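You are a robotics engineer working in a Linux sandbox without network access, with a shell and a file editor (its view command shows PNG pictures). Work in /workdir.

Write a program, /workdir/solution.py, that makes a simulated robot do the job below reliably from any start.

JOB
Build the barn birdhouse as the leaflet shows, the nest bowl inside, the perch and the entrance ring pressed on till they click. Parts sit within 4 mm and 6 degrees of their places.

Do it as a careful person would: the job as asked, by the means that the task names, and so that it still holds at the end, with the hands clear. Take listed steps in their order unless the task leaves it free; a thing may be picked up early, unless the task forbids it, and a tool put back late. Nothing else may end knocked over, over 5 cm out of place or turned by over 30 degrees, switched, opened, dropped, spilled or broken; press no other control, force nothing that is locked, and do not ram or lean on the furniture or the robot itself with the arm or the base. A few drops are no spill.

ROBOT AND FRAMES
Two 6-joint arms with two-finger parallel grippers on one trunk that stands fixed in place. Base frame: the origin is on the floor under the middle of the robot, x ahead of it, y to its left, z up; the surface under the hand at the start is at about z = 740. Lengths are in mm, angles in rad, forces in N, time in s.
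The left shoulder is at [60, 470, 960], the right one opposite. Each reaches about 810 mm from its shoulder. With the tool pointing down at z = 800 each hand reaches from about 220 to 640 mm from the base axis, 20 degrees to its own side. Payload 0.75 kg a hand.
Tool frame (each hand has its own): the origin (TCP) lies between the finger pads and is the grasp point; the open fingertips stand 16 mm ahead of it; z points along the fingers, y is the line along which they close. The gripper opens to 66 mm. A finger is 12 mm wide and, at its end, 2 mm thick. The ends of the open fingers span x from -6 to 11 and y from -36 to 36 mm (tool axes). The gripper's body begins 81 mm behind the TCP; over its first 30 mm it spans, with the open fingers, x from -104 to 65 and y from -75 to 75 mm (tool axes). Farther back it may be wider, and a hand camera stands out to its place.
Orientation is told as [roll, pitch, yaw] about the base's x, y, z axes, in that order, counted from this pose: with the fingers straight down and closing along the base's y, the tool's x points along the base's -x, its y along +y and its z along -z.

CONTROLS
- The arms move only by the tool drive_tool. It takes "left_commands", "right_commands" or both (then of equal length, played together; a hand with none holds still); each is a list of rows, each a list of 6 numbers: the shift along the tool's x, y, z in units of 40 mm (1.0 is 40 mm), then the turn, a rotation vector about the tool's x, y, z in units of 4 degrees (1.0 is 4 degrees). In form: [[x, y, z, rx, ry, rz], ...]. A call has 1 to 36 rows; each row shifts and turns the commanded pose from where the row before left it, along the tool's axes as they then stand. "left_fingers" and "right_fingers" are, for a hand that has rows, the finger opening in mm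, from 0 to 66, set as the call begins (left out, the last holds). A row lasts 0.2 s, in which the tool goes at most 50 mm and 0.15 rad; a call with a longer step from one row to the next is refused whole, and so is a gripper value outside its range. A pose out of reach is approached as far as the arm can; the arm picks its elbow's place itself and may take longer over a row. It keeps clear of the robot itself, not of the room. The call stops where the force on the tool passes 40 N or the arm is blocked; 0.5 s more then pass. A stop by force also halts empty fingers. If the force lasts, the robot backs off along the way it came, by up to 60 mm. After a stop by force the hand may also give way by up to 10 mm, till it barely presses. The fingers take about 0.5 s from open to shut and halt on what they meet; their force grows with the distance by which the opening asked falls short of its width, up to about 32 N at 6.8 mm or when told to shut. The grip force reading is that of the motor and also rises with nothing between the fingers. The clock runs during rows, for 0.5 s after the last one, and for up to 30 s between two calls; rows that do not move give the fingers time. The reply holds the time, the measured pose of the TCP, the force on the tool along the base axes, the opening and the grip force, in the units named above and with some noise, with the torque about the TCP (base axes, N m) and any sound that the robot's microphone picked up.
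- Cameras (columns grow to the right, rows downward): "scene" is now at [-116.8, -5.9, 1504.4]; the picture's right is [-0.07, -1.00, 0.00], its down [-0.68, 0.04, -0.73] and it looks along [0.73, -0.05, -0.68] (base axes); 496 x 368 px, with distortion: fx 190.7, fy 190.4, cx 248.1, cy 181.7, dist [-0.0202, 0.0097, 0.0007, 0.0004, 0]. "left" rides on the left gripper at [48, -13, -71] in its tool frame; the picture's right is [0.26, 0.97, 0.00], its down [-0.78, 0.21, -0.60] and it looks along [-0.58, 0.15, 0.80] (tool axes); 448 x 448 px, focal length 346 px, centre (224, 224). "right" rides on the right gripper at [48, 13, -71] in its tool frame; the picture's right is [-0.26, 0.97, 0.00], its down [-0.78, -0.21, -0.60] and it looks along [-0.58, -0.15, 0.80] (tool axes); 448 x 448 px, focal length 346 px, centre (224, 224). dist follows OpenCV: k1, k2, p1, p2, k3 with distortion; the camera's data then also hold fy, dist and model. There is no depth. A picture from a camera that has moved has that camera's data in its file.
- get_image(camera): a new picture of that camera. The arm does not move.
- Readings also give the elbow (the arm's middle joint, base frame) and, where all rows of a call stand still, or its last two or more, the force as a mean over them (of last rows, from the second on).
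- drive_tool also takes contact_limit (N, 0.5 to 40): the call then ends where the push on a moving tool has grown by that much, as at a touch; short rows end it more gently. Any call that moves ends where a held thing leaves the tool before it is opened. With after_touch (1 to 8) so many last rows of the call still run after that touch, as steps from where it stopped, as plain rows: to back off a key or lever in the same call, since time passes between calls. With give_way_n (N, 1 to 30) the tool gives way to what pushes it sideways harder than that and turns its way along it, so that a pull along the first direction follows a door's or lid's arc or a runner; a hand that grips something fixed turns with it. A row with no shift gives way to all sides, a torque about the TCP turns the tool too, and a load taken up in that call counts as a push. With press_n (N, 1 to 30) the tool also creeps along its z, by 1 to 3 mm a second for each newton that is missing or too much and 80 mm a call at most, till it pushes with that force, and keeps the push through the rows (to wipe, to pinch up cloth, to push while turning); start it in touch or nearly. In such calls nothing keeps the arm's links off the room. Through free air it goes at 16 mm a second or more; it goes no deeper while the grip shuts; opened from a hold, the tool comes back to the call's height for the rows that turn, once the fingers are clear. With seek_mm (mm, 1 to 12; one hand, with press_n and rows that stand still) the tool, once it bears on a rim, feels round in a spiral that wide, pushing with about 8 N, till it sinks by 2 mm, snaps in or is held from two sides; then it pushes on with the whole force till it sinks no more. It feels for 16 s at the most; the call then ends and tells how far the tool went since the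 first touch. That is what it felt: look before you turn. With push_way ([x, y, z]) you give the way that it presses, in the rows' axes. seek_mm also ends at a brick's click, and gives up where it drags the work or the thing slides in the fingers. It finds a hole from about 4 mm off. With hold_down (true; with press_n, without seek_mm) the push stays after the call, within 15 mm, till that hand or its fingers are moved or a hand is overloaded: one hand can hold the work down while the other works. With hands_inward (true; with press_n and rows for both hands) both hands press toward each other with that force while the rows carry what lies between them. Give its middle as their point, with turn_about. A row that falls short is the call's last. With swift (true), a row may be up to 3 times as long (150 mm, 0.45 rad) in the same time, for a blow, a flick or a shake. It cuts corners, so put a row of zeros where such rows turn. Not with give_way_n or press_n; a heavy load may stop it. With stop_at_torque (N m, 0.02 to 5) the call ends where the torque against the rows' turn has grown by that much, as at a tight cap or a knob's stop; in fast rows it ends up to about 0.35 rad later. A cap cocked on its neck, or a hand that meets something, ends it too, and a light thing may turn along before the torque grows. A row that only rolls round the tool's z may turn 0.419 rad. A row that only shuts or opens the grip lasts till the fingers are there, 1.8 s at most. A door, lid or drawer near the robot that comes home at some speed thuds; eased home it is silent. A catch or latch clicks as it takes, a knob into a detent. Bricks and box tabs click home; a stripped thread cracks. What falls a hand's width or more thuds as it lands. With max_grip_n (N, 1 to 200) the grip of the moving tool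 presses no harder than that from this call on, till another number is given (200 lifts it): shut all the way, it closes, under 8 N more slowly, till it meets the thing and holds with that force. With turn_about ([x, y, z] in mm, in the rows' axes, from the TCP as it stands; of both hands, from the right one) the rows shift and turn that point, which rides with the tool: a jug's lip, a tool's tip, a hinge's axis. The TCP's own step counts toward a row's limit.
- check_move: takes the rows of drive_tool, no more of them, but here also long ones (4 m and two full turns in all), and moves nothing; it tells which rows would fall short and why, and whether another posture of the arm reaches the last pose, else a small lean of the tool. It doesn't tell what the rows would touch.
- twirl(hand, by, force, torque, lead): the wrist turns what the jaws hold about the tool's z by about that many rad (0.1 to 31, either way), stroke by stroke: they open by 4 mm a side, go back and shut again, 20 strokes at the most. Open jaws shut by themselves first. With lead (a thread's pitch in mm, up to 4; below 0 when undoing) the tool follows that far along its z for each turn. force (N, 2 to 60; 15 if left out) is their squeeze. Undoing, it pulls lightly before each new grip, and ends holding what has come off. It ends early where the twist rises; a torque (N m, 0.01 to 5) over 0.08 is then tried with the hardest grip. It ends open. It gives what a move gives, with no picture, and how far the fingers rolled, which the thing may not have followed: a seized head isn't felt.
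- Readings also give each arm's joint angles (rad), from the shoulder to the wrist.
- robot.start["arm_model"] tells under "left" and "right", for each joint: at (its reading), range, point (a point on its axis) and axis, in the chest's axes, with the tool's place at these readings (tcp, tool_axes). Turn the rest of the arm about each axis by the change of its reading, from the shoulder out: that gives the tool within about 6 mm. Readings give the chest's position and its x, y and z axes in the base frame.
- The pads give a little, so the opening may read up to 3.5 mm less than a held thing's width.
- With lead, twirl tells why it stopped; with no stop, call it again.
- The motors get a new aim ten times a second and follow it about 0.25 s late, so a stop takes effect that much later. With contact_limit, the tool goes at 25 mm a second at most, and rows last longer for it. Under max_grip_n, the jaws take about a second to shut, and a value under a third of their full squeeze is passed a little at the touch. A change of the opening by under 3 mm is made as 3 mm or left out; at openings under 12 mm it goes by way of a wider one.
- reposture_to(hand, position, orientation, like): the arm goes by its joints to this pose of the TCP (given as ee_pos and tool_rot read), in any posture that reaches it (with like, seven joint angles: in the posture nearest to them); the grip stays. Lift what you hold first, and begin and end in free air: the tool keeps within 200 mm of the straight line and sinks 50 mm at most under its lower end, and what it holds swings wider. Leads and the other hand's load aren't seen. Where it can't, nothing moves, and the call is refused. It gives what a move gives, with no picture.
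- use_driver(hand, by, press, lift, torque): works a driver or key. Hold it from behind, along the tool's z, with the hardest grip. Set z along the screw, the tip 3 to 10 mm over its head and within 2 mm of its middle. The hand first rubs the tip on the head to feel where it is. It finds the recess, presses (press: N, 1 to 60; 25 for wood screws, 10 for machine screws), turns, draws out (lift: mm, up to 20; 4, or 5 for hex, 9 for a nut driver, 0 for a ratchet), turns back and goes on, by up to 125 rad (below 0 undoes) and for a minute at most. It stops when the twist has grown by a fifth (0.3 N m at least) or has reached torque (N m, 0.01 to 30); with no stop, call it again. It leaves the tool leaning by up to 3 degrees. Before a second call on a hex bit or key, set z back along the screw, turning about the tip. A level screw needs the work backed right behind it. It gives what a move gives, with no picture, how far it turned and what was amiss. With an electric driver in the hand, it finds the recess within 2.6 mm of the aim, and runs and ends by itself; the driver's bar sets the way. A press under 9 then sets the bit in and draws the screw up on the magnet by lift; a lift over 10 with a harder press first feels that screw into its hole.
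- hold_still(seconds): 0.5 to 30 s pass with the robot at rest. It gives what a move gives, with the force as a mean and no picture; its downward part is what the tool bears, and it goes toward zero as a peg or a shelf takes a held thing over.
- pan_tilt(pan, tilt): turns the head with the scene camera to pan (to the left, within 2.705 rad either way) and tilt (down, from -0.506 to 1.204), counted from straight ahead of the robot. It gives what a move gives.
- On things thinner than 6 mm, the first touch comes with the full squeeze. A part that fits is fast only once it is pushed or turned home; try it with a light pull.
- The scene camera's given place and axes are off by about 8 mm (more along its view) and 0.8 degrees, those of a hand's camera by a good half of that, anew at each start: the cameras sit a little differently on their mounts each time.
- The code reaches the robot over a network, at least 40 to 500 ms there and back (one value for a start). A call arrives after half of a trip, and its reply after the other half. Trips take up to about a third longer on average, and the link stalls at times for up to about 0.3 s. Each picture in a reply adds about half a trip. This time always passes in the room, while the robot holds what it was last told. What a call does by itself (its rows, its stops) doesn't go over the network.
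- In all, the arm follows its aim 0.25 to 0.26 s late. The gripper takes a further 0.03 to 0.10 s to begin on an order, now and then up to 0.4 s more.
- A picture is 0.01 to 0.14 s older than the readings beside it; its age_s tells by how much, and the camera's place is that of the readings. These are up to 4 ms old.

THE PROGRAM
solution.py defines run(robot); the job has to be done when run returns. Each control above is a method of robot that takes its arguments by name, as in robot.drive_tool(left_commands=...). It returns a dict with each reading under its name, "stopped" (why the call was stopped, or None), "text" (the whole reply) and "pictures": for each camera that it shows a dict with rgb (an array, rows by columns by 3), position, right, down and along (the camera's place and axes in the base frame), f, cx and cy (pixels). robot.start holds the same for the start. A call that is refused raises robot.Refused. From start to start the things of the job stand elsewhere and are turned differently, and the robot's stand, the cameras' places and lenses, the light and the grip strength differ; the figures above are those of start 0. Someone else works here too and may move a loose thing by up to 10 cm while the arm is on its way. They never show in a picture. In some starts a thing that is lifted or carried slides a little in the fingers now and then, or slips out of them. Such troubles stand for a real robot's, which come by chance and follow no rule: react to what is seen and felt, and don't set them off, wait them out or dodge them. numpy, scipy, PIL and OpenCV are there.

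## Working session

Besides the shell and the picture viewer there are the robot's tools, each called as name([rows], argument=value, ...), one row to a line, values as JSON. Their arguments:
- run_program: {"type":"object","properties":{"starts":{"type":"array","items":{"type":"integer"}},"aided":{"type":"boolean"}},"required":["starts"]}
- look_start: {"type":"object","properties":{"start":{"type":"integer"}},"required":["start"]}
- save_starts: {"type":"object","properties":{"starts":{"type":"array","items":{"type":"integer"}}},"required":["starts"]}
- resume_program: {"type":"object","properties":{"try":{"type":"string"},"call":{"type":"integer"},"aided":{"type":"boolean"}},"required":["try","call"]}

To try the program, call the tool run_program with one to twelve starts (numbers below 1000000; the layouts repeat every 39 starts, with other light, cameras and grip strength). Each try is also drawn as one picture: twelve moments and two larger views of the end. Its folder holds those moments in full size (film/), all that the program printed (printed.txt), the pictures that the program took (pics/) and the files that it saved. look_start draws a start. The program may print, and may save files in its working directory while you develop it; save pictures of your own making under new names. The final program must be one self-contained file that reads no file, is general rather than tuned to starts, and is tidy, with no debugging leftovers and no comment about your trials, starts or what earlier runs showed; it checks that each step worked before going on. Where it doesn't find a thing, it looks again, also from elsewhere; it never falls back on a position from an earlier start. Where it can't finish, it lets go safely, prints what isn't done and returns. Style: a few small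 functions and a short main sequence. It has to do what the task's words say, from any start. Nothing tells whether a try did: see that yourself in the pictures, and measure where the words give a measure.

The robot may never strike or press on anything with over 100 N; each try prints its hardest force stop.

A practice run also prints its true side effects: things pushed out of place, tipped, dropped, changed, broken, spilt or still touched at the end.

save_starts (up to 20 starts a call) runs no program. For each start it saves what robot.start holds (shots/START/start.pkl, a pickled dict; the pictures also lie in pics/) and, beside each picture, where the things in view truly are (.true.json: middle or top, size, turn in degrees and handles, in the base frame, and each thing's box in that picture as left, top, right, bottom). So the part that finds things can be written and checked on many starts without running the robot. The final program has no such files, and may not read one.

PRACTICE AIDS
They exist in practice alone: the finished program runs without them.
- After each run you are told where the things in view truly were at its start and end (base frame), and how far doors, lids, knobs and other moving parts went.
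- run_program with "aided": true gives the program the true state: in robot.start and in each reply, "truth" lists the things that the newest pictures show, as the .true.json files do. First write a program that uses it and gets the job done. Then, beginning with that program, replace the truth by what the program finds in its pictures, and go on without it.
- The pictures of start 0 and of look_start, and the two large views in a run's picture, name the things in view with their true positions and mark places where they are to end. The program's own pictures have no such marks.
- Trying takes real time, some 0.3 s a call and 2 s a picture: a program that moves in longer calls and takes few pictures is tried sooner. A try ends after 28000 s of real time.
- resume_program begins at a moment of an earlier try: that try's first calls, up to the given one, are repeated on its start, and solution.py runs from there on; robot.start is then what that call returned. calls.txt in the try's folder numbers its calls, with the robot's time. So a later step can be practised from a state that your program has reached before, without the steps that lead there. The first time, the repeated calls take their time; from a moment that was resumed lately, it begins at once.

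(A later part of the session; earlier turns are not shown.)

run_program(starts=[420,421,422,423,424,425,426,427,428,429,430,431])

```text
start 420: the program ran to its end; ended at 1309 s after 620 calls; force stops 0; side effects: none; picture: runs/059_start420/film.png
truly, at the start (base frame, mm): birdhouse floor middle [500.0, -147.0, 759.0], turned -120.0 degrees; nest bowl middle [340.0, -280.0, 763.0], turned -90.0 degrees; front gable middle [575.0, 60.0, 820.0], turned -90.0 degrees; flower gable middle [580.0, 205.0, 820.0], turned -90.0 degrees; window wall middle [480.0, 202.0, 804.0], turned -90.0 degrees; roof panel middle [580.0, -375.0, 783.0], turned -175.0 degrees; window wall middle [480.0, 58.0, 804.0], turned -90.0 degrees; roof panel middle [510.0, -375.0, 783.0], turned -175.0 degrees; ridge beam middle [390.0, 130.0, 765.0], turned 0.0 degrees; wooden cupola middle [523.0, 264.0, 763.0], turned 46.0 degrees; cupola roof middle [300.0, 143.0, 758.0], turned 85.0 degrees; rooster vane middle [425.0, -322.0, 772.0], turned -90.0 degrees; entrance ring middle [281.0, -395.0, 752.0], turned 129.0 degrees; wooden perch middle [391.0, -511.0, 752.0], turned 96.0 degrees; birdhouse project board middle [450.0, -120.0, 749.0], turned -90.0 degrees
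truly, at the end (base frame, mm): birdhouse floor middle [356.0, 4.0, 759.0], turned 0.0 degrees; front gable middle [356.0, -45.0, 833.0], turned 0.0 degrees; flower gable middle [356.0, 68.0, 833.0], turned 0.0 degrees; roof panel middle [313.0, 14.0, 890.0], turned -180.0 degrees; window wall middle [302.0, 14.0, 817.0], turned -90.0 degrees; roof panel middle [399.0, 13.0, 890.0], turned 0.0 degrees; ridge beam middle [356.0, 13.0, 910.0], turned 0.0 degrees; wooden cupola middle [356.0, 13.0, 936.0], turned -90.0 degrees; cupola roof middle [357.0, 13.0, 958.0], turned 179.0 degrees; rooster vane middle [358.0, 13.0, 984.0], turned 0.0 degrees
The birdhouse is built.

start 421: the program ran to its end; ended at 1633 s after 881 calls; force stops 0; side effects: none; picture: runs/059_start421/film.png
truly, at the start (base frame, mm): birdhouse floor middle [523.0, -56.0, 759.0], turned 8.0 degrees; nest bowl middle [390.0, -180.0, 763.0], turned -90.0 degrees; front gable middle [625.0, 160.0, 820.0], turned -90.0 degrees; flower gable middle [630.0, 305.0, 820.0], turned -90.0 degrees; window wall middle [530.0, 302.0, 804.0], turned -90.0 degrees; roof panel middle [630.0, -275.0, 783.0], turned -175.0 degrees; window wall middle [530.0, 158.0, 804.0], turned -90.0 degrees; roof panel middle [560.0, -275.0, 783.0], turned -175.0 degrees; ridge beam middle [355.0, 197.0, 765.0], turned -138.0 degrees; wooden cupola middle [405.0, 307.0, 763.0], turned -89.0 degrees; cupola roof middle [366.0, 35.0, 758.0], turned 113.0 degrees; rooster vane middle [475.0, -222.0, 772.0], turned -90.0 degrees; entrance ring middle [324.0, -280.0, 751.0], turned 73.0 degrees; wooden perch middle [490.0, -401.0, 752.0], turned -155.0 degrees; birdhouse project board middle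 [500.0, -20.0, 749.0], turned -90.0 degrees
truly, at the end (base frame, mm): birdhouse floor middle [386.0, 4.0, 759.0], turned 2.0 degrees; front gable middle [388.0, -44.0, 833.0], turned 2.0 degrees; flower gable middle [384.0, 68.0, 833.0], turned 2.0 degrees; roof panel middle [343.0, 12.0, 890.0], turned -178.0 degrees; window wall middle [332.0, 12.0, 817.0], turned -88.0 degrees; roof panel middle [429.0, 16.0, 890.0], turned 2.0 degrees; ridge beam middle [386.0, 15.0, 910.0], turned -178.0 degrees; wooden cupola middle [386.0, 16.0, 936.0], turned 2.0 degrees; cupola roof middle [385.0, 15.0, 958.0], turned -178.0 degrees; rooster vane middle [387.0, 15.0, 984.0], turned 2.0 degrees
bowl: the bowl is not where it was
perch: the perch is not where it was
second panel: the second panel does not go in
The birdhouse is built.

start 422: the program ran to its end; ended at 1507 s after 775 calls; force stops 0; side effects: none; picture: runs/059_start422/film.png
truly, at the start (base frame, mm): birdhouse floor middle [479.0, -115.0, 759.0], turned 12.0 degrees; nest bowl middle [460.0, -277.0, 763.0], turned 116.0 degrees; front gable middle [668.0, 56.0, 820.0], turned -89.0 degrees; flower gable middle [670.0, 201.0, 820.0], turned -89.0 degrees; window wall middle [570.0, 196.0, 804.0], turned -89.0 degrees; roof panel middle [679.0, -379.0, 783.0], turned -103.0 degrees; window wall middle [572.0, 52.0, 804.0], turned -89.0 degrees; roof panel middle [609.0, -380.0, 783.0], turned -103.0 degrees; ridge beam middle [480.0, 155.0, 765.0], turned -164.0 degrees; cupola roof middle [393.0, 279.0, 757.0], turned 125.0 degrees; rooster vane middle [523.0, -328.0, 772.0], turned -89.0 degrees; entrance ring middle [474.0, -356.0, 752.0], turned 5.0 degrees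; birdhouse project board middle [545.0, -126.0, 749.0], turned -89.0 degrees
truly, at the end (base frame, mm): birdhouse floor middle [452.0, 8.0, 759.0], turned 0.0 degrees; front gable middle [452.0, -41.0, 833.0], turned 0.0 degrees; flower gable middle [452.0, 72.0, 833.0], turned 0.0 degrees; roof panel middle [409.0, 18.0, 890.0], turned -180.0 degrees; window wall middle [398.0, 18.0, 817.0], turned -90.0 degrees; roof panel middle [495.0, 18.0, 890.0], turned 0.0 degrees; ridge beam middle [452.0, 19.0, 910.0], turned -180.0 degrees; wooden cupola middle [452.0, 19.0, 936.0], turned 0.0 degrees; cupola roof middle [452.0, 19.0, 958.0], turned 180.0 degrees; rooster vane middle [454.0, 19.0, 984.0], turned 0.0 degrees
The birdhouse is built.

start 423: the program ran to its end; ended at 1219 s after 638 calls; force stops 0; side effects: none; picture: runs/059_start423/film.png
truly, at the start (base frame, mm): birdhouse floor middle [391.0, 44.0, 759.0], turned 175.0 degrees; nest bowl middle [354.0, -109.0, 763.0], turned -12.0 degrees; front gable middle [575.0, 210.0, 820.0], turned -90.0 degrees; flower gable middle [580.0, 355.0, 820.0], turned -90.0 degrees; window wall middle [480.0, 352.0, 804.0], turned -90.0 degrees; roof panel middle [580.0, -225.0, 783.0], turned -121.0 degrees; window wall middle [480.0, 208.0, 804.0], turned -90.0 degrees; roof panel middle [510.0, -225.0, 783.0], turned -121.0 degrees; ridge beam middle [430.0, 237.0, 765.0], turned 13.0 degrees; wooden cupola middle [430.0, 349.0, 763.0], turned 127.0 degrees; cupola roof middle [286.0, 433.0, 758.0], turned 65.0 degrees; rooster vane middle [425.0, -172.0, 772.0], turned -90.0 degrees; entrance ring middle [379.0, -214.0, 752.0], turned -18.0 degrees; wooden perch middle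 [367.0, -326.0, 752.0], turned 71.0 degrees; birdhouse project board middle [450.0, 30.0, 749.0], turned -90.0 degrees
truly, at the end (base frame, mm): birdhouse floor middle [355.0, 5.0, 759.0], turned 0.0 degrees; front gable middle [355.0, -44.0, 833.0], turned 1.0 degrees; flower gable middle [354.0, 69.0, 833.0], turned 1.0 degrees; roof panel middle [312.0, 15.0, 890.0], turned -179.0 degrees; window wall middle [301.0, 14.0, 817.0], turned -89.0 degrees; roof panel middle [398.0, 15.0, 890.0], turned 1.0 degrees; ridge beam middle [355.0, 17.0, 910.0], turned -179.0 degrees; wooden cupola middle [355.0, 17.0, 936.0], turned -89.0 degrees; cupola roof middle [356.0, 17.0, 958.0], turned -179.0 degrees; rooster vane middle [357.0, 17.0, 984.0], turned 1.0 degrees
The birdhouse is built.

start 424: the program ran to its end; ended at 1430 s after 651 calls; force stops 0; side effects: none; picture: runs/059_start424/film.png
truly, at the start (base frame, mm): birdhouse floor middle [420.0, -120.0, 759.0], turned -90.0 degrees; nest bowl middle [590.0, -188.0, 763.0], turned -74.0 degrees; front gable middle [575.0, 60.0, 820.0], turned -90.0 degrees; flower gable middle [580.0, 205.0, 820.0], turned -90.0 degrees; window wall middle [480.0, 202.0, 804.0], turned -90.0 degrees; roof panel middle [580.0, -375.0, 783.0], turned -160.0 degrees; window wall middle [480.0, 58.0, 804.0], turned -90.0 degrees; roof panel middle [510.0, -375.0, 783.0], turned -160.0 degrees; ridge beam middle [282.0, -40.0, 765.0], turned 167.0 degrees; wooden cupola middle [414.0, 275.0, 763.0], turned 67.0 degrees; cupola roof middle [289.0, 138.0, 758.0], turned 154.0 degrees; rooster vane middle [425.0, -321.0, 772.0], turned -90.0 degrees; entrance ring middle [467.0, -387.0,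 752.0], turned -5.0 degrees; wooden perch middle [440.0, -475.0, 752.0], turned 121.0 degrees; birdhouse project board middle [450.0, -120.0, 749.0], turned -90.0 degrees
truly, at the end (base frame, mm): birdhouse floor middle [352.0, 4.0, 759.0], turned 0.0 degrees; front gable middle [351.0, -45.0, 833.0], turned 0.0 degrees; flower gable middle [352.0, 68.0, 833.0], turned 0.0 degrees; roof panel middle [308.0, 14.0, 890.0], turned 180.0 degrees; window wall middle [297.0, 14.0, 817.0], turned -90.0 degrees; roof panel middle [395.0, 13.0, 890.0], turned 0.0 degrees; ridge beam middle [352.0, 15.0, 910.0], turned 0.0 degrees; wooden cupola middle [352.0, 15.0, 936.0], turned -180.0 degrees; cupola roof middle [352.0, 15.0, 958.0], turned -180.0 degrees; rooster vane middle [353.0, 16.0, 984.0], turned 0.0 degrees
The birdhouse is built.

start 425: the program ran to its end; ended at 1194 s after 621 calls; force stops 0; side effects: none; picture: runs/059_start425/film.png
truly, at the start (base frame, mm): birdhouse floor middle [403.0, 16.0, 759.0], turned 10.0 degrees; nest bowl middle [417.0, -152.0, 763.0], turned 92.0 degrees; front gable middle [625.0, 160.0, 820.0], turned -90.0 degrees; flower gable middle [630.0, 305.0, 820.0], turned -90.0 degrees; window wall middle [530.0, 302.0, 804.0], turned -90.0 degrees; roof panel middle [630.0, -275.0, 783.0], turned -34.0 degrees; window wall middle [530.0, 158.0, 804.0], turned -90.0 degrees; roof panel middle [560.0, -275.0, 783.0], turned -34.0 degrees; ridge beam middle [437.0, 256.0, 765.0], turned 0.0 degrees; wooden cupola middle [508.0, 391.0, 761.0], turned -178.0 degrees; cupola roof middle [355.0, 348.0, 758.0], turned -79.0 degrees; rooster vane middle [475.0, -222.0, 772.0], turned -90.0 degrees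; entrance ring middle [336.0, -331.0, 752.0], turned 31.0 degrees; wooden perch middle [447.0, -400.0, 752.0], turned -106.0 degrees; birdhouse project board middle [500.0, -20.0, 749.0], turned -90.0 degrees
truly, at the end (base frame, mm): birdhouse floor middle [389.0, 10.0, 759.0], turned 2.0 degrees; front gable middle [390.0, -39.0, 833.0], turned 2.0 degrees; flower gable middle [386.0, 73.0, 833.0], turned 2.0 degrees; roof panel middle [345.0, 18.0, 890.0], turned -178.0 degrees; window wall middle [334.0, 18.0, 817.0], turned -88.0 degrees; roof panel middle [431.0, 21.0, 890.0], turned 2.0 degrees; ridge beam middle [388.0, 19.0, 910.0], turned 2.0 degrees; wooden cupola middle [388.0, 19.0, 936.0], turned -178.0 degrees; cupola roof middle [388.0, 19.0, 958.0], turned 2.0 degrees; rooster vane middle [389.0, 19.0, 984.0], turned 3.0 degrees
cupola: the cupola is not where it was
The birdhouse is built.

start 426: the program ran to its end; ended at 1581 s after 784 calls; force stops 0; side effects: none; picture: runs/059_start426/film.png
truly, at the start (base frame, mm): birdhouse floor middle [566.0, -283.0, 759.0], turned 6.0 degrees; nest bowl middle [426.0, -156.0, 763.0], turned 158.0 degrees; front gable middle [626.0, -45.0, 820.0], turned -90.0 degrees; flower gable middle [631.0, 100.0, 820.0], turned -90.0 degrees; window wall middle [531.0, 97.0, 804.0], turned -90.0 degrees; roof panel middle [630.0, -480.0, 783.0], turned -178.0 degrees; window wall middle [531.0, -47.0, 804.0], turned -90.0 degrees; roof panel middle [560.0, -480.0, 783.0], turned -178.0 degrees; ridge beam middle [475.0, -9.0, 765.0], turned -165.0 degrees; wooden cupola middle [448.0, 183.0, 762.0], turned 27.0 degrees; cupola roof middle [339.0, 38.0, 758.0], turned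 92.0 degrees; rooster vane middle [475.0, -426.0, 772.0], turned -90.0 degrees; entrance ring middle [334.0, -263.0, 752.0], turned 51.0 degrees; wooden perch middle [393.0, -604.0, 752.0], turned -87.0 degrees; birdhouse project board middle [500.0, -225.0, 749.0], turned -90.0 degrees
truly, at the end (base frame, mm): birdhouse floor middle [389.0, 1.0, 759.0], turned 0.0 degrees; front gable middle [389.0, -48.0, 833.0], turned 0.0 degrees; flower gable middle [389.0, 65.0, 833.0], turned 0.0 degrees; roof panel middle [346.0, 11.0, 890.0], turned 180.0 degrees; window wall middle [335.0, 11.0, 817.0], turned -90.0 degrees; roof panel middle [432.0, 11.0, 890.0], turned 0.0 degrees; ridge beam middle [389.0, 10.0, 910.0], turned 180.0 degrees; wooden cupola middle [389.0, 9.0, 936.0], turned 91.0 degrees; cupola roof middle [389.0, 9.0, 958.0], turned -179.0 degrees; rooster vane middle [390.0, 9.0, 984.0], turned 1.0 degrees; birdhouse project board middle [490.0, -225.0, 749.0], turned -89.0 degrees
cupola: the cupola is not where it was
The birdhouse is built.

start 427: the program ran to its end; ended at 1461 s after 684 calls; force stops 0; side effects: none; picture: runs/059_start427/film.png
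truly, at the start (base frame, mm): birdhouse floor middle [380.0, -119.0, 759.0], turned -107.0 degrees; nest bowl middle [586.0, -171.0, 763.0], turned 38.0 degrees; front gable middle [575.0, 60.0, 820.0], turned -90.0 degrees; flower gable middle [580.0, 205.0, 820.0], turned -90.0 degrees; window wall middle [480.0, 202.0, 804.0], turned -90.0 degrees; roof panel middle [580.0, -375.0, 783.0], turned -98.0 degrees; window wall middle [480.0, 58.0, 804.0], turned -90.0 degrees; roof panel middle [510.0, -375.0, 783.0], turned -98.0 degrees; ridge beam middle [423.0, 126.0, 765.0], turned 6.0 degrees; wooden cupola middle [377.0, 251.0, 763.0], turned -29.0 degrees; cupola roof middle [293.0, 29.0, 758.0], turned 72.0 degrees; rooster vane middle [425.0, -322.0, 772.0], turned -90.0 degrees; entrance ring middle [325.0, -339.0, 752.0], turned -156.0 degrees; wooden perch middle [435.0, -510.0, 752.0], turned 59.0 degrees; birdhouse project board middle [450.0, -120.0, 749.0], turned -90.0 degrees
truly, at the end (base frame, mm): birdhouse floor middle [352.0, 5.0, 759.0], turned 1.0 degrees; front gable middle [353.0, -44.0, 833.0], turned 1.0 degrees; flower gable middle [351.0, 69.0, 833.0], turned 1.0 degrees; roof panel middle [309.0, 14.0, 890.0], turned -179.0 degrees; window wall middle [298.0, 14.0, 817.0], turned -89.0 degrees; roof panel middle [395.0, 15.0, 890.0], turned 1.0 degrees; ridge beam middle [352.0, 13.0, 910.0], turned 1.0 degrees; wooden cupola middle [352.0, 13.0, 936.0], turned 92.0 degrees; cupola roof middle [352.0, 13.0, 958.0], turned 3.0 degrees; rooster vane middle [354.0, 13.0, 984.0], turned 4.0 degrees
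The birdhouse is built.

start 428: the program ran to its end; ended at 1418 s after 741 calls; force stops 0; side effects: none; picture: runs/059_start428/film.png
truly, at the start (base frame, mm): birdhouse floor middle [409.0, -34.0, 759.0], turned 0.0 degrees; nest bowl middle [585.0, -186.0, 763.0], turned 51.0 degrees; front gable middle [625.0, 110.0, 820.0], turned -90.0 degrees; flower gable middle [630.0, 255.0, 820.0], turned -90.0 degrees; window wall middle [530.0, 252.0, 804.0], turned -90.0 degrees; roof panel middle [630.0, -325.0, 783.0], turned -39.0 degrees; window wall middle [530.0, 108.0, 804.0], turned -90.0 degrees; roof panel middle [560.0, -325.0, 783.0], turned -39.0 degrees; ridge beam middle [332.0, 239.0, 765.0], turned 2.0 degrees; wooden cupola middle [426.0, 329.0, 763.0], turned 23.0 degrees; cupola roof middle [369.0, 105.0, 758.0], turned -52.0 degrees; rooster vane middle [475.0, -272.0, 772.0], turned -90.0 degrees; entrance ring middle [425.0, -316.0, 752.0], turned 28.0 degrees; wooden perch middle [507.0, -467.0, 752.0], turned -35.0 degrees; birdhouse project board middle [500.0, -70.0, 749.0], turned -90.0 degrees
truly, at the end (base frame, mm): birdhouse floor middle [387.0, 10.0, 759.0], turned 3.0 degrees; front gable middle [390.0, -38.0, 833.0], turned 3.0 degrees; flower gable middle [383.0, 74.0, 833.0], turned 3.0 degrees; roof panel middle [343.0, 17.0, 890.0], turned -177.0 degrees; window wall middle [332.0, 17.0, 817.0], turned -87.0 degrees; roof panel middle [429.0, 22.0, 890.0], turned 3.0 degrees; ridge beam middle [387.0, 20.0, 910.0], turned 3.0 degrees; wooden cupola middle [387.0, 21.0, 936.0], turned -176.0 degrees; cupola roof middle [387.0, 21.0, 958.0], turned -176.0 degrees; rooster vane middle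 [389.0, 21.0, 984.0], turned 4.0 degrees
cupola: the cupola is not where it was
The birdhouse is built.

start 429: the program ran to its end; ended at 1322 s after 598 calls; force stops 1, the hardest at 40 N; side effects: none; picture: runs/059_start429/film.png
truly, at the start (base frame, mm): birdhouse floor middle [460.0, -33.0, 759.0], turned -103.0 degrees; nest bowl middle [372.0, -174.0, 763.0], turned 97.0 degrees; front gable middle [575.0, 160.0, 820.0], turned -90.0 degrees; flower gable middle [580.0, 305.0, 820.0], turned -90.0 degrees; window wall middle [480.0, 302.0, 804.0], turned -90.0 degrees; roof panel middle [580.0, -275.0, 783.0], turned -170.0 degrees; window wall middle [480.0, 158.0, 804.0], turned -90.0 degrees; roof panel middle [510.0, -275.0, 783.0], turned -170.0 degrees; ridge beam middle [334.0, 244.0, 765.0], turned -87.0 degrees; wooden cupola middle [340.0, 365.0, 763.0], turned -139.0 degrees; cupola roof middle [284.0, 101.0, 758.0], turned 177.0 degrees; rooster vane middle [425.0, -221.0, 772.0], turned -90.0 degrees; entrance ring middle [313.0, -350.0, 752.0], turned 109.0 degrees; wooden perch middle [385.0, -387.0, 752.0], turned -8.0 degrees; birdhouse project board middle [450.0, -20.0, 749.0], turned -90.0 degrees
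truly, at the end (base frame, mm): birdhouse floor middle [353.0, 6.0, 759.0], turned 0.0 degrees; front gable middle [354.0, -42.0, 833.0], turned 0.0 degrees; flower gable middle [353.0, 70.0, 833.0], turned 1.0 degrees; roof panel middle [310.0, 16.0, 890.0], turned -180.0 degrees; window wall middle [299.0, 16.0, 817.0], turned -90.0 degrees; roof panel middle [396.0, 17.0, 890.0], turned 0.0 degrees; ridge beam middle [353.0, 15.0, 910.0], turned 1.0 degrees; wooden cupola middle [353.0, 16.0, 936.0], turned 1.0 degrees; cupola roof middle [354.0, 15.0, 958.0], turned -179.0 degrees; rooster vane middle [355.0, 15.0, 984.0], turned 1.0 degrees
far wall: the far wall sticks
The birdhouse is built.

start 430: the program ran to its end; ended at 1277 s after 658 calls; force stops 0; side effects: none; picture: runs/059_start430/film.png
truly, at the start (base frame, mm): birdhouse floor middle [391.0, -113.0, 759.0], turned -89.0 degrees; nest bowl middle [360.0, -252.0, 763.0], turned -179.0 degrees; front gable middle [577.0, 55.0, 820.0], turned -89.0 degrees; flower gable middle [580.0, 200.0, 820.0], turned -89.0 degrees; window wall middle [480.0, 196.0, 804.0], turned -89.0 degrees; roof panel middle [586.0, -380.0, 783.0], turned -91.0 degrees; window wall middle [481.0, 52.0, 804.0], turned -89.0 degrees; roof panel middle [516.0, -380.0, 783.0], turned -91.0 degrees; ridge beam middle [345.0, 137.0, 765.0], turned -93.0 degrees; wooden cupola middle [407.0, 204.0, 763.0], turned -10.0 degrees; cupola roof middle [299.0, 193.0, 758.0], turned 134.0 degrees; rooster vane middle [430.0, -328.0, 772.0], turned -89.0 degrees; entrance ring middle [320.0, -333.0, 752.0], turned 151.0 degrees; wooden perch middle [477.0, -453.0, 752.0], turned 133.0 degrees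; birdhouse project board middle [453.0, -126.0, 749.0], turned -89.0 degrees
truly, at the end (base frame, mm): birdhouse floor middle [356.0, 1.0, 759.0], turned 0.0 degrees; front gable middle [356.0, -48.0, 833.0], turned 0.0 degrees; flower gable middle [356.0, 65.0, 833.0], turned 0.0 degrees; roof panel middle [313.0, 11.0, 890.0], turned 180.0 degrees; window wall middle [302.0, 11.0, 817.0], turned -90.0 degrees; roof panel middle [400.0, 10.0, 890.0], turned 0.0 degrees; ridge beam middle [356.0, 11.0, 910.0], turned -180.0 degrees; wooden cupola middle [356.0, 12.0, 936.0], turned 90.0 degrees; cupola roof middle [357.0, 12.0, 958.0], turned -180.0 degrees; rooster vane middle [358.0, 12.0, 984.0], turned 1.0 degrees
The birdhouse is built.

start 431: the program ran to its end; ended at 1252 s after 635 calls; force stops 0; side effects: none; picture: runs/059_start431/film.png
truly, at the start (base frame, mm): birdhouse floor middle [470.0, -20.0, 759.0], turned -90.0 degrees; nest bowl middle [415.0, -152.0, 763.0], turned -37.0 degrees; front gable middle [625.0, 160.0, 820.0], turned -90.0 degrees; flower gable middle [630.0, 305.0, 820.0], turned -90.0 degrees; window wall middle [530.0, 302.0, 804.0], turned -90.0 degrees; roof panel middle [630.0, -275.0, 783.0], turned -158.0 degrees; window wall middle [530.0, 158.0, 804.0], turned -90.0 degrees; roof panel middle [560.0, -275.0, 783.0], turned -158.0 degrees; ridge beam middle [471.0, 175.0, 765.0], turned 25.0 degrees; wooden cupola middle [359.0, 364.0, 763.0], turned -17.0 degrees; cupola roof middle [340.0, 301.0, 758.0], turned -179.0 degrees; rooster vane middle [475.0, -222.0, 772.0], turned -90.0 degrees; entrance ring middle [500.0, -302.0, 752.0], turned -158.0 degrees; wooden perch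 middle [371.0, -326.0, 752.0], turned 73.0 degrees; birdhouse project board middle [500.0, -20.0, 749.0], turned -90.0 degrees
truly, at the end (base frame, mm): birdhouse floor middle [389.0, 8.0, 759.0], turned 2.0 degrees; front gable middle [391.0, -41.0, 833.0], turned 2.0 degrees; flower gable middle [387.0, 72.0, 833.0], turned 2.0 degrees; roof panel middle [346.0, 16.0, 890.0], turned -178.0 degrees; window wall middle [335.0, 16.0, 817.0], turned -88.0 degrees; roof panel middle [432.0, 19.0, 890.0], turned 2.0 degrees; ridge beam middle [389.0, 18.0, 910.0], turned 2.0 degrees; wooden cupola middle [389.0, 18.0, 936.0], turned 93.0 degrees; cupola roof middle [389.0, 19.0, 958.0], turned -177.0 degrees; rooster vane middle [390.0, 19.0, 984.0], turned 4.0 degrees
cupola: the cupola is not where it was
The birdhouse is built.
```

```bash
cd /workdir && cmp solution.py final_solution.py && echo same; ls runs/059_start420 runs/059_start420/film; ls runs/059_start420/pics | tail -8; for s in $(seq 420 431); do echo $s $(grep -ci 'snap\|click' runs/059_start$s/calls.txt) $(grep -ci 'thud' runs/059_start$s/calls.txt); done; head -c 1200 runs/059_start420/calls.txt; ls runs | tail -3
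```

```text
same
runs/059_start420:
calls.txt
film
film.png
pics
printed.txt
solution.py

runs/059_start420/film:
00_0s.png
01_37s.png
02_92s.png
03_146s.png
04_216s.png
05_324s.png
06_407s.png
07_570s.png
08_789s.png
09_971s.png
10_1140s.png
11_1309s.png
666_left.json
666_left.png
667_right.json
667_right.png
670_left.json
670_left.png
673_right.json
673_right.png
420 0 0
421 0 0
422 0 0
423 0 0
424 0 0
425 0 0
426 0 0
427 0 0
428 0 0
429 0 0
430 0 0
431 0 0
1 3.7 s drive_tool
2 7.2 s drive_tool
3 8.6 s pan_tilt
4 8.9 s get_image
5 14.8 s drive_tool
6 15.1 s get_image
7 23.4 s drive_tool
8 28.8 s drive_tool
9 29.0 s get_image
10 37.3 s drive_tool
11 39.2 s drive_tool
12 39.4 s get_image
13 48.4 s drive_tool
14 51.2 s drive_tool
15 51.4 s get_image
16 60.0 s drive_tool
17 64.1 s drive_tool
18 64.4 s get_image
19 72.1 s drive_tool
20 76.9 s drive_tool
21 77.1 s get_image
22 85.5 s drive_tool
23 92.0 s drive_tool
24 92.2 s get_image
25 100.5 s drive_tool
26 101.5 s drive_tool
27 101.7 s get_image
28 107.3 s drive_tool
29 107.5 s get_image
30 116.0 s drive_tool
31 119.1 s drive_tool
32 119.3 s get_image
33 123.2 s drive_tool
34 123.4 s get_image
35 129.5 s drive_tool
36 134.6 s drive_tool
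37 134.8 s get_image
38 139.8 s drive_tool
39 139.9 s get_image
40 145.7 s drive_tool
41 150.9 s drive_tool
42 151.1 s get_image
43 158.2 s drive_tool
44 165.4 s drive_tool
45 165.6 s get_image
46 167.6 s drive_tool
47 167.8 s get_image
48 169.5 s drive_tool
49 171.2 s drive_tool
50 172.9 s drive_tool
51 174.7 s drive_tool
52 176.4 s drive_tool
53 178.1 s drive_tool
54 179.9 s drive_tool
55 181.4 s drive_tool
56 183.7 s drive_tool
57 183.9 s get_image
58 059_start429
059_start430
059_start431
```

```bash
cd /workdir && grep -n "^# ------" final_solution.py; sed -n '/^# -* .*build/,$p' final_solution.py | head -380
```

```text
17:# ---------------------------------------------------------------- geometry
92:# ---------------------------------------------------------------- the kit's shapes
323:# ---------------------------------------------------------------- pictures
551:# ---------------------------------------------------------------- the arms' kinematics
625:# ---------------------------------------------------------------- what is where
777:# ---------------------------------------------------------------- moving an arm
1032:# ---------------------------------------------------------------- looking and finding
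1263:# ---------------------------------------------------------------- grasps, places and plans
1594:# ---------------------------------------------------------------- finding the parts
1767:# ---------------------------------------------------------------- handling the parts
```

```bash
cd /workdir && sed -n '1767,2120p' final_solution.py
```

```text
# ---------------------------------------------------------------- handling the parts

class Handler(Scout):
    """Picks parts up, carries them and puts them down."""

    def __init__(self, robot):
        super().__init__(robot)
        self.places, self.snapped, self.dropped, self.strayed = {}, set(), set(), set()

    def behold(self, hand, name, scale=1):
        self.eyes.take(hand)
        self.world.slacken(name, scale)
        return self.eyes.measure(name)

    def seize(self, name, move):
        """Closes the fingers on a part."""
        world, hand, arm, part = self.world, move.hand, self.arms[move.hand], move.part

        def tool(back):
            return world.pose(name) @ move.grasp @ shift(0, 0, -back)
        world.blocked.append(tool(0))
        arm.travel(backward(hand, tool(BACK_OFF)), part.opening)
        world.blocked.pop()
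        for back in (26, 17) if name == "floor" else (20, 0):
            if not self.behold(hand, name, .7):
                raise Lost(name)
            arm.glide(tool(back), 7)
        arm.settle(tool(back), 1)
        if back:
            arm.glide(tool(0), 4)
        if (inv(tool(0)) @ arm.tool())[2, 3] < (-5.5 if back else -3.5) or gap(tool(0), arm.tool())[0] > 7:
            world.blocked.append(tool(0))
            arm.let_go(part.opening)
            raise Trouble(f"the way to the {name} is blocked")
        width = arm.grip(0)
        if abs(width - part.width + 1) > 5:
            world.blocked.append(tool(0))
            arm.let_go(part.opening)
            raise Trouble(f"the fingers missed the {name}")
        self.move, self.source = move, world.pose(name, "board")
        askew = to_twist(shift(-PAD) @ inv(tool(0)) @ arm.tool() @ shift(PAD)) * [1, 0, 1, 0, 1, 0]
        world.put(name, hand, inv(move.grasp @ about(PAD, to_pose(askew))), spread(.8, .8))
        arm.load, arm.unladen = name, arm.sag
        self.eyes.fallen.discard(name)

    def pick(self, name, move):
        world, hand, arm, part = self.world, move.hand, self.arms[move.hand], move.part
        out = (world.pose("floor") @ part.mouth)[:3, 2] if world.parent[name] == "floor" else Z
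        self.arms[OTHER[hand]].park()
        self.seize(name, move)
        if name == "floor":
            arm.sag = arm.sag + LADEN
            arm.follow(skid(world, hand, arm.carried()), free=False)
        arm.glide(shift(out * part.lift) @ arm.tool(), 5, free=False)
        self.check_hold(hand, name, 2)

    def pass_on(self, name, placing):
        """Gives the held part to the other hand, in a grasp that suits the ease of placing it."""
        (joints, move), giver, opening = passing(self.world, name, placing), self.arms[self.move.hand], self.move.part.opening
        self.arms[move.hand].park()
        giver.travel(joints)
        self.check_hold(giver.hand, name, 2)
        self.seize(name, move)
        self.source = RACKED.get(name, shift(-100, 200 * np.sign(SHOULDER[move.hand][1]), 0))
        giver.let_go(opening)
        giver.park()
        self.check_hold(move.hand, name, 2)

    def check_hold(self, hand, name, scale=1):
        """Measures the held part. One that was picked up as it lay may be hidden by the fingers."""
        if self.world.opening[hand] < 3 or not self.behold(hand, name, scale) and self.move.part is PARTS[name]:
            raise Lost(name)

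    def check_below(self, name):
        """Looks under the held part for a loose one that has been moved there."""
        world, backdrop = self.world, self.eyes.backdrop(None)
        hull = carry(world.pose(name), HULLS[name])
        for other in sorted({*SMALL} & {*world.parent} - {name, *self.places, *self.strayed}):
            for _, point, _ in self.eyes.blobs(other, backdrop, .4):
                if norm((hull - point)[:, :2], axis=1).min() < 50 and norm(point - world.pose(other)[:3, 3]) < 135:
                    self.strayed.add(other)
                    raise Trouble(f"the {other} lies where the {name} is to stand")

    def let_go(self, hand, name):
        self.arms[hand].let_go(self.move.part.opening - 4 * (name == "floor"))

    def lower(self, hand, name, frame, look=True):
        """Stands the held part at a pose."""
        arm, above = self.arms[hand], 7 + 12 * (name in RACKED)

        def tool(height):
            return shift(0, 0, height) @ frame @ inv(self.world.pose(name, hand))
        with contextlib.suppress(Trouble):
            self.arms[OTHER[hand]].park()
        arm.travel(backward(hand, tool(PARTS[name].lift)))
        if look:
            self.check_hold(hand, name)
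            self.check_below(name)
        arm.glide(tool(above), 7)
        arm.settle(tool(above), 2)
        arm.glide(tool(-5 if name == "floor" else -3), 2, free=False)

    def regrip(self, hand, name):
        """Stands a part that has slid in the fingers where it came from, and takes hold of it anew."""
        world, arm = self.world, self.arms[hand]
        if name in LOOSE:
            return self.set_down(hand, name, world.pose("board") @ self.source)
        self.lower(hand, name, world.pose("board") @ self.source)
        self.check_hold(hand, name, 2)
        tool = world.pose(name) @ self.move.grasp
        arm.grip(PARTS[name].width + 8)
        arm.glide(tool, 3)
        arm.settle(tool, 1.5)
        arm.grip(0)
        world.put(name, hand, inv(self.move.grasp), spread(1.5, 1.5))
        arm.glide(shift(Z * PARTS[name].lift) @ arm.tool(), 5, free=False)
        self.check_hold(hand, name, 2)

    def set_down(self, hand, name, frame):
        world = self.world
        self.lower(hand, name, frame)
        reached = world.pose(name)
        if reached[2, 3] > frame[2, 3] + 8:
            self.arms[hand].glide(shift(0, 0, 30) @ self.arms[hand].tool(), 5)
            raise Trouble(f"something lies where the {name} is to stand")
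        yaw = np.degrees(to_twist(reached @ inv(frame))[5])
        self.eyes.rest(name, shift(reached[:2, 3], frame[2, 3]) @ spin(Z, yaw) @ pose(frame[:3, :3]), 2.5, 2.5)
        self.let_go(hand, name)
        if not self.behold(hand, name):
            raise Lost(name)

    def shift_aside(self, name, site):
        """Moves a loose part to where it is better taken. False if there is no such move."""
        move = relay(self.world, name, site)
        if move:
            self.pick(name, move)
            self.put_aside(move)
        return bool(move)

    def put_aside(self, move):
        """Sets the held part down at its new stand; after a trouble, at its old one."""
        move.stands.reverse()
        self.set_down(move.hand, self.arms[move.hand].load, move.stands[-1])

    def turn_over(self, name, site):
        """Gives the held part to the other hand, to be set down with its other face up where both hands reach it."""
        world, hand = self.world, self.move.hand
        stand = max(resting_places(world, name, LOOSE[name][2][0], site, 16),
                    key=lambda frame: ease(world, name, frame).max((1, 2)).min())
        world.put(name, hand, world.pose(name, hand) @ spin(X, 180), spread(.8, .8))
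        self.pass_on(name, ease(world, name, stand))
        self.move.stands = [stand @ self.move.turn]

    def behind(self, name):
        """How far behind the board's back edge a part lies."""
        return carry(self.world.pose(name, "board"), HULLS[name])[:, 0].min() - 170

    def rake(self, name, way):
        """Slides a part along a way with a fingertip on its top: on the near end if it lies behind the board."""
        frame, (low, high) = self.world.pose(name), SHAPES[name].boxes[0]
        hand, axis = self.nearer(frame[:3, 3]), np.abs(frame[2, :3]).argmax()
        arm, top = self.arms[hand], carry(frame, HULLS[name][HULLS[name][:, axis] == (high if frame[2, axis] > 0 else low)[axis]])
        if self.behind(name) > 25:
            top = top[norm(top - top[norm(top - SHOULDER[hand], axis=1).argmin()], axis=1) < 32]
        touch = inv(frame) @ touching(self.world, hand, name, top.mean(0), -Z, way=way)
        arm.travel(backward(hand, self.world.pose(name) @ touch @ shift(0, 0, -BACK_OFF - 15)), 30)
        if not self.behold(hand, name):
            raise Lost(name)
        touch = self.world.pose(name) @ touch
        arm.glide(shift(Z * 8) @ touch, 7, 0)
        arm.settle(shift(Z * 8) @ touch, 2)
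        stroke = [*np.linspace(Z * 4, -Z * 12, 5), *np.linspace(-Z * 12, way - Z * 12, 14)]
        arm.follow(backward(hand, [shift(step) @ touch for step in stroke]), free=False)
        with contextlib.suppress(Trouble):
            arm.glide(shift(Z * 40) @ arm.tool(), 7)
        self.refind(name)

    def drag(self, hand, grasp, way):
        """Slides the board over the table by one of its racks."""
        world, arm = self.world, self.arms[hand]

        def tool(back):
            return world.pose("board") @ grasp @ shift(0, 0, -back)
        self.arms[OTHER[hand]].park()
        arm.travel(backward(hand, tool(BACK_OFF)), RACK_OPENING)
        self.eyes.take(hand)
        self.eyes.measure_all(world.known())
        arm.glide(tool(0), 7)
        arm.settle(tool(0), 1.5)
        if abs(arm.grip(0) - 24) < 4:
            point = carry(arm.tool(), PAD)
            with contextlib.suppress(Trouble):
                arm.haul(way)
            self.follow_board(point, (carry(arm.tool(), PAD) - point) * [1, 1, 0])
        arm.let_go(RACK_OPENING)
        self.locate_board(hand)

    def follow_board(self, point, moved):
        """Notes that a point of the board has moved; pulled off its middle, the board turns as well."""
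        board = self.world.pose("board")
        lever = (point - board[:3, 3]) * [1, 1, 0]
        yaw = np.degrees(np.cross(lever, moved)[2] / (lever @ lever + 230 ** 2))
        move = adjoint(inv(board) @ shift(point))
        cover = move @ spread((3, 3, .2), (.1, .1, 2)) @ move.T
        self.world.put("board", None, shift(moved) @ about(point, spin(Z, yaw)) @ board, cover)

    def locate_board(self, hand):
        """Measures the board anew by the house and by what else stands on it."""
        point = self.world.pose("floor")[:3, 3]
        for slant in (1, .3, 2):
            wish = unit(unit((point - SHOULDER[hand]) * [1, 1, 0]) * slant - Z)
            if self.watch(hand, point, 280, wish, ignore=SHAPES) and (self.eyes.measure("floor") or self.eyes.spot("floor")):
                self.eyes.measure_all(self.world.known())
                return
        raise Trouble("the floor is not to be seen")

    def splay(self):
        """How much farther apart the gables' tops are than their feet."""
        return np.subtract(*[carry(self.world.pose(name, "floor"), Z * NOTCH)[1] for name in GABLES]) - 108

    def square_up(self):
        """Leans the gables, which the beam's friction keeps splayed, against the walls: by a fingertip or a held panel's end."""
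        world, touches = self.world, {}

        def tool(hand, depth):
            touch, inward = touches[hand]
            return world.pose("floor") @ shift(inward * depth) @ touch
        self.park()
        for hand, name, inward in zip(HANDS, GABLES, (-Y, Y)):
            arm = self.arms[hand]
            if arm.load:
                touch = shift(-inward * 134 - Z * 15) @ PARTS[arm.load].place @ self.move.turn @ world.pose(hand, arm.load)
            else:
                touch = touching(world, hand, name, Z * 96 - X * 38 - inward * 58, inward, world.pose("floor"))
            touches[hand] = touch, inward
            arm.travel(backward(hand, tool(hand, -40)), 0)
            self.eyes.take(hand)
            self.eyes.measure_all(["floor", name])
            arm.glide(tool(hand, -9), 8)
            arm.settle(tool(hand, -9), 1)
        for hand, arm in self.arms.items():
            arm.follow(backward(hand, [tool(hand, depth) for depth in np.linspace(-8, 2, 8)]), free=False)
        for hand, arm in self.arms.items():
            arm.glide(tool(hand, -40), 8)
        for name in [*GABLES, "beam"]:
            world.put(name, "floor", self.places[name], world.slack(name) * 2)

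    def clinch(self, name, hand, fitting=None):
        """Squeezes the perch or the ring home, with one finger behind the gable. True at its snap."""
        arm, (opening, width), grasp = self.arms[hand], PINCHES[name][2:], pinching(self.world, name, hand)
        clear, reached, heard = (148 - grasp[2, 3]) / -grasp[2, 2], opening, ""

        def tool(back):
            return self.world.pose("floor") @ grasp @ shift(0, 0, -back)
        arm.travel(backward(hand, tool(clear)), opening)
        if not self.behold(hand, "floor") | self.eyes.measure("front gable"):
            raise Lost("floor")
        with contextlib.suppress(Trouble):
            arm.glide(tool(3), 7)
            arm.settle(tool(3), 1.2)
            arm.glide(tool(0), 1.5, free=False)
            if norm((inv(tool(0)) @ arm.tool())[:3, 3] * [1, .6, .7]) < 4:
                reached, heard = arm.grip(width - 12), arm.heard
            if fitting and abs(reached - width) < 3 and not SNAP.search(heard):
                heard = fitting.rock(tool(0)[:3, 2])
        if SNAP.search(heard):
            self.snapped.add(name)
        else:
            self.world.blocked.append(tool(0))
        arm.grip(opening)
        arm.glide(tool(clear), 8)
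        self.world.slacken("floor", 2)
        if reached < width - 5 and name not in self.snapped:
            raise Lost(name)
        return name in self.snapped


SNAP = re.compile("snap|click")
PECKS = [(0, 0), (0, 0), (0, .6), (0, -.6), (.6, 0), (-.6, 0), (0, 1.2), (0, -1.2)]
# For parts that go in by one edge first: the sides that edge may be on, and stations (mm to that side, mm up, tilt).
INTO_SLOT = [(-2, 2, 10), (-2, -3, 10), (2, -3.5, 10), (2, -4, 0), (.6, -7, 0)]
HOOKS = {"flower gable": ([Y], INTO_SLOT), "front gable": ([-Y], INTO_SLOT),
         "beam": ([X, -X], [(-3, 2, 18), (-3, -4, 18), (1.8, -4, 18), (1.8, -4, 0), (.6, -7, 0)]),
         "ring": ([Y], [(2, 1, 8), (2, -2.5, 8), (-1.5, -3, 8), (-1.2, -4, 2), (-.5, -5.5, 1)])}


class Fitting:
    """Brings a held part to its place. Motions are told in the mouth's frame, from where the part begins to enter."""

    def __init__(self, builder, name):
        self.builder, self.world, self.name, self.part = builder, builder.world, name, PARTS[name]
        self.hand, self.place = builder.move.hand, self.part.place @ builder.move.turn
        self.arm, self.cameras, self.hosts = builder.arms[self.hand], [self.hand], HOSTS.get(name, ["floor"])
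        self.tip = inv(self.place) @ self.part.mouth @ shift(0, 0, -self.part.depth)
        self.hold = self.world.pose(name, self.hand) @ self.tip
        self.weights = np.r_[1, 1, .3, np.maximum(self.part.half[::-1] * .5, 12), max(self.part.half.max() * .8, 12)]

    def mouth(self):
        """The mouth's pose, as the parts that form it really stand."""
        frames = [self.world.pose(host) @ inv(self.builder.places[host]) for host in self.hosts]
        if len(frames) == 1:
            return frames[0] @ self.part.mouth
        ends = [carry(frame, self.part.mouth[:3, 3] + Y * y) for frame, y in zip(frames, (54, -54))]
        return pose((self.world.pose("floor") @ self.part.mouth)[:3, :3], np.mean(ends, 0))

    def tool(self, motion):
        return self.mouth() @ motion @ inv(self.hold)

    def reached(self):
        return inv(self.mouth()) @ self.world.pose(self.name) @ self.tip

    def sunk(self):
        """How deep the part is in, at its highest corner."""
        corners = carry(self.reached(), level(rect(*self.part.half * 1.6), 0))
        depth = -corners[:, 2].max()
        return 0 if norm(corners.mean(0)[:2]) > max(3, depth * .6) else depth

    def sight(self):
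        """Measures the part and the house with the cameras that are on them."""
        world, eyes, seen, beside = self.world, self.builder.eyes, set(), set()
        bearing = list(dict.fromkeys(["floor", *self.hosts]))
        others = [name for name in self.builder.places if name not in [*bearing, self.name, "bowl"]]
        for name in [*bearing, *others, self.name]:
            world.slacken(name, .6 if name == "floor" else 1)
        for hand in self.cameras:
            eyes.take(hand)
            seen |= {name for name in bearing if eyes.measure(name, far=name not in seen)}
            beside |= set(eyes.measure_all(others))
            seen |= {name for name in [self.name] if eyes.measure(name, far=name not in seen)}
        if self.name not in seen:
            raise Lost(self.name)
        if not seen & set(bearing) and len(beside) < 2:
            raise Lost("floor")

    def hover(self, motion, within):
        self.hold = self.world.pose(self.name, self.hand) @ self.tip
        self.arm.glide(self.tool(shift(0, 0, 4) @ motion), 4)
        self.arm.settle(self.tool(motion), within, self.hold, self.weights)

    def slide(self, motions, short=False):
        tools = np.array([self.tool(motion) for motion in motions])
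        self.arm.follow(self.arm.supple(tools, self.hold, self.weights, .08, short), free=False)
        self.sight()

    def approach(self):
        other, point = OTHER[self.hand], carry(self.mouth(), (0, 0, 14))
        aside = np.sign(self.part.mouth[1, 3]) * (self.name in GABLES)
        self.arm.travel(backward(self.hand, self.tool(shift(0, aside * 14, 24))))
        wish = unit(unit((point - SHOULDER[other]) * [1, 1, 0]) - Z * .5) * .6
        if "panel" in self.name:
            wish = wish * .6 - self.mouth()[:3, 2] * .7
        if self.name in PINCHES:
            wish = self.world.pose("floor")[:3, :3] @ (X - Z * .4)
        if self.builder.post(other, point, 200, wish, ignore=[self.name]):
```

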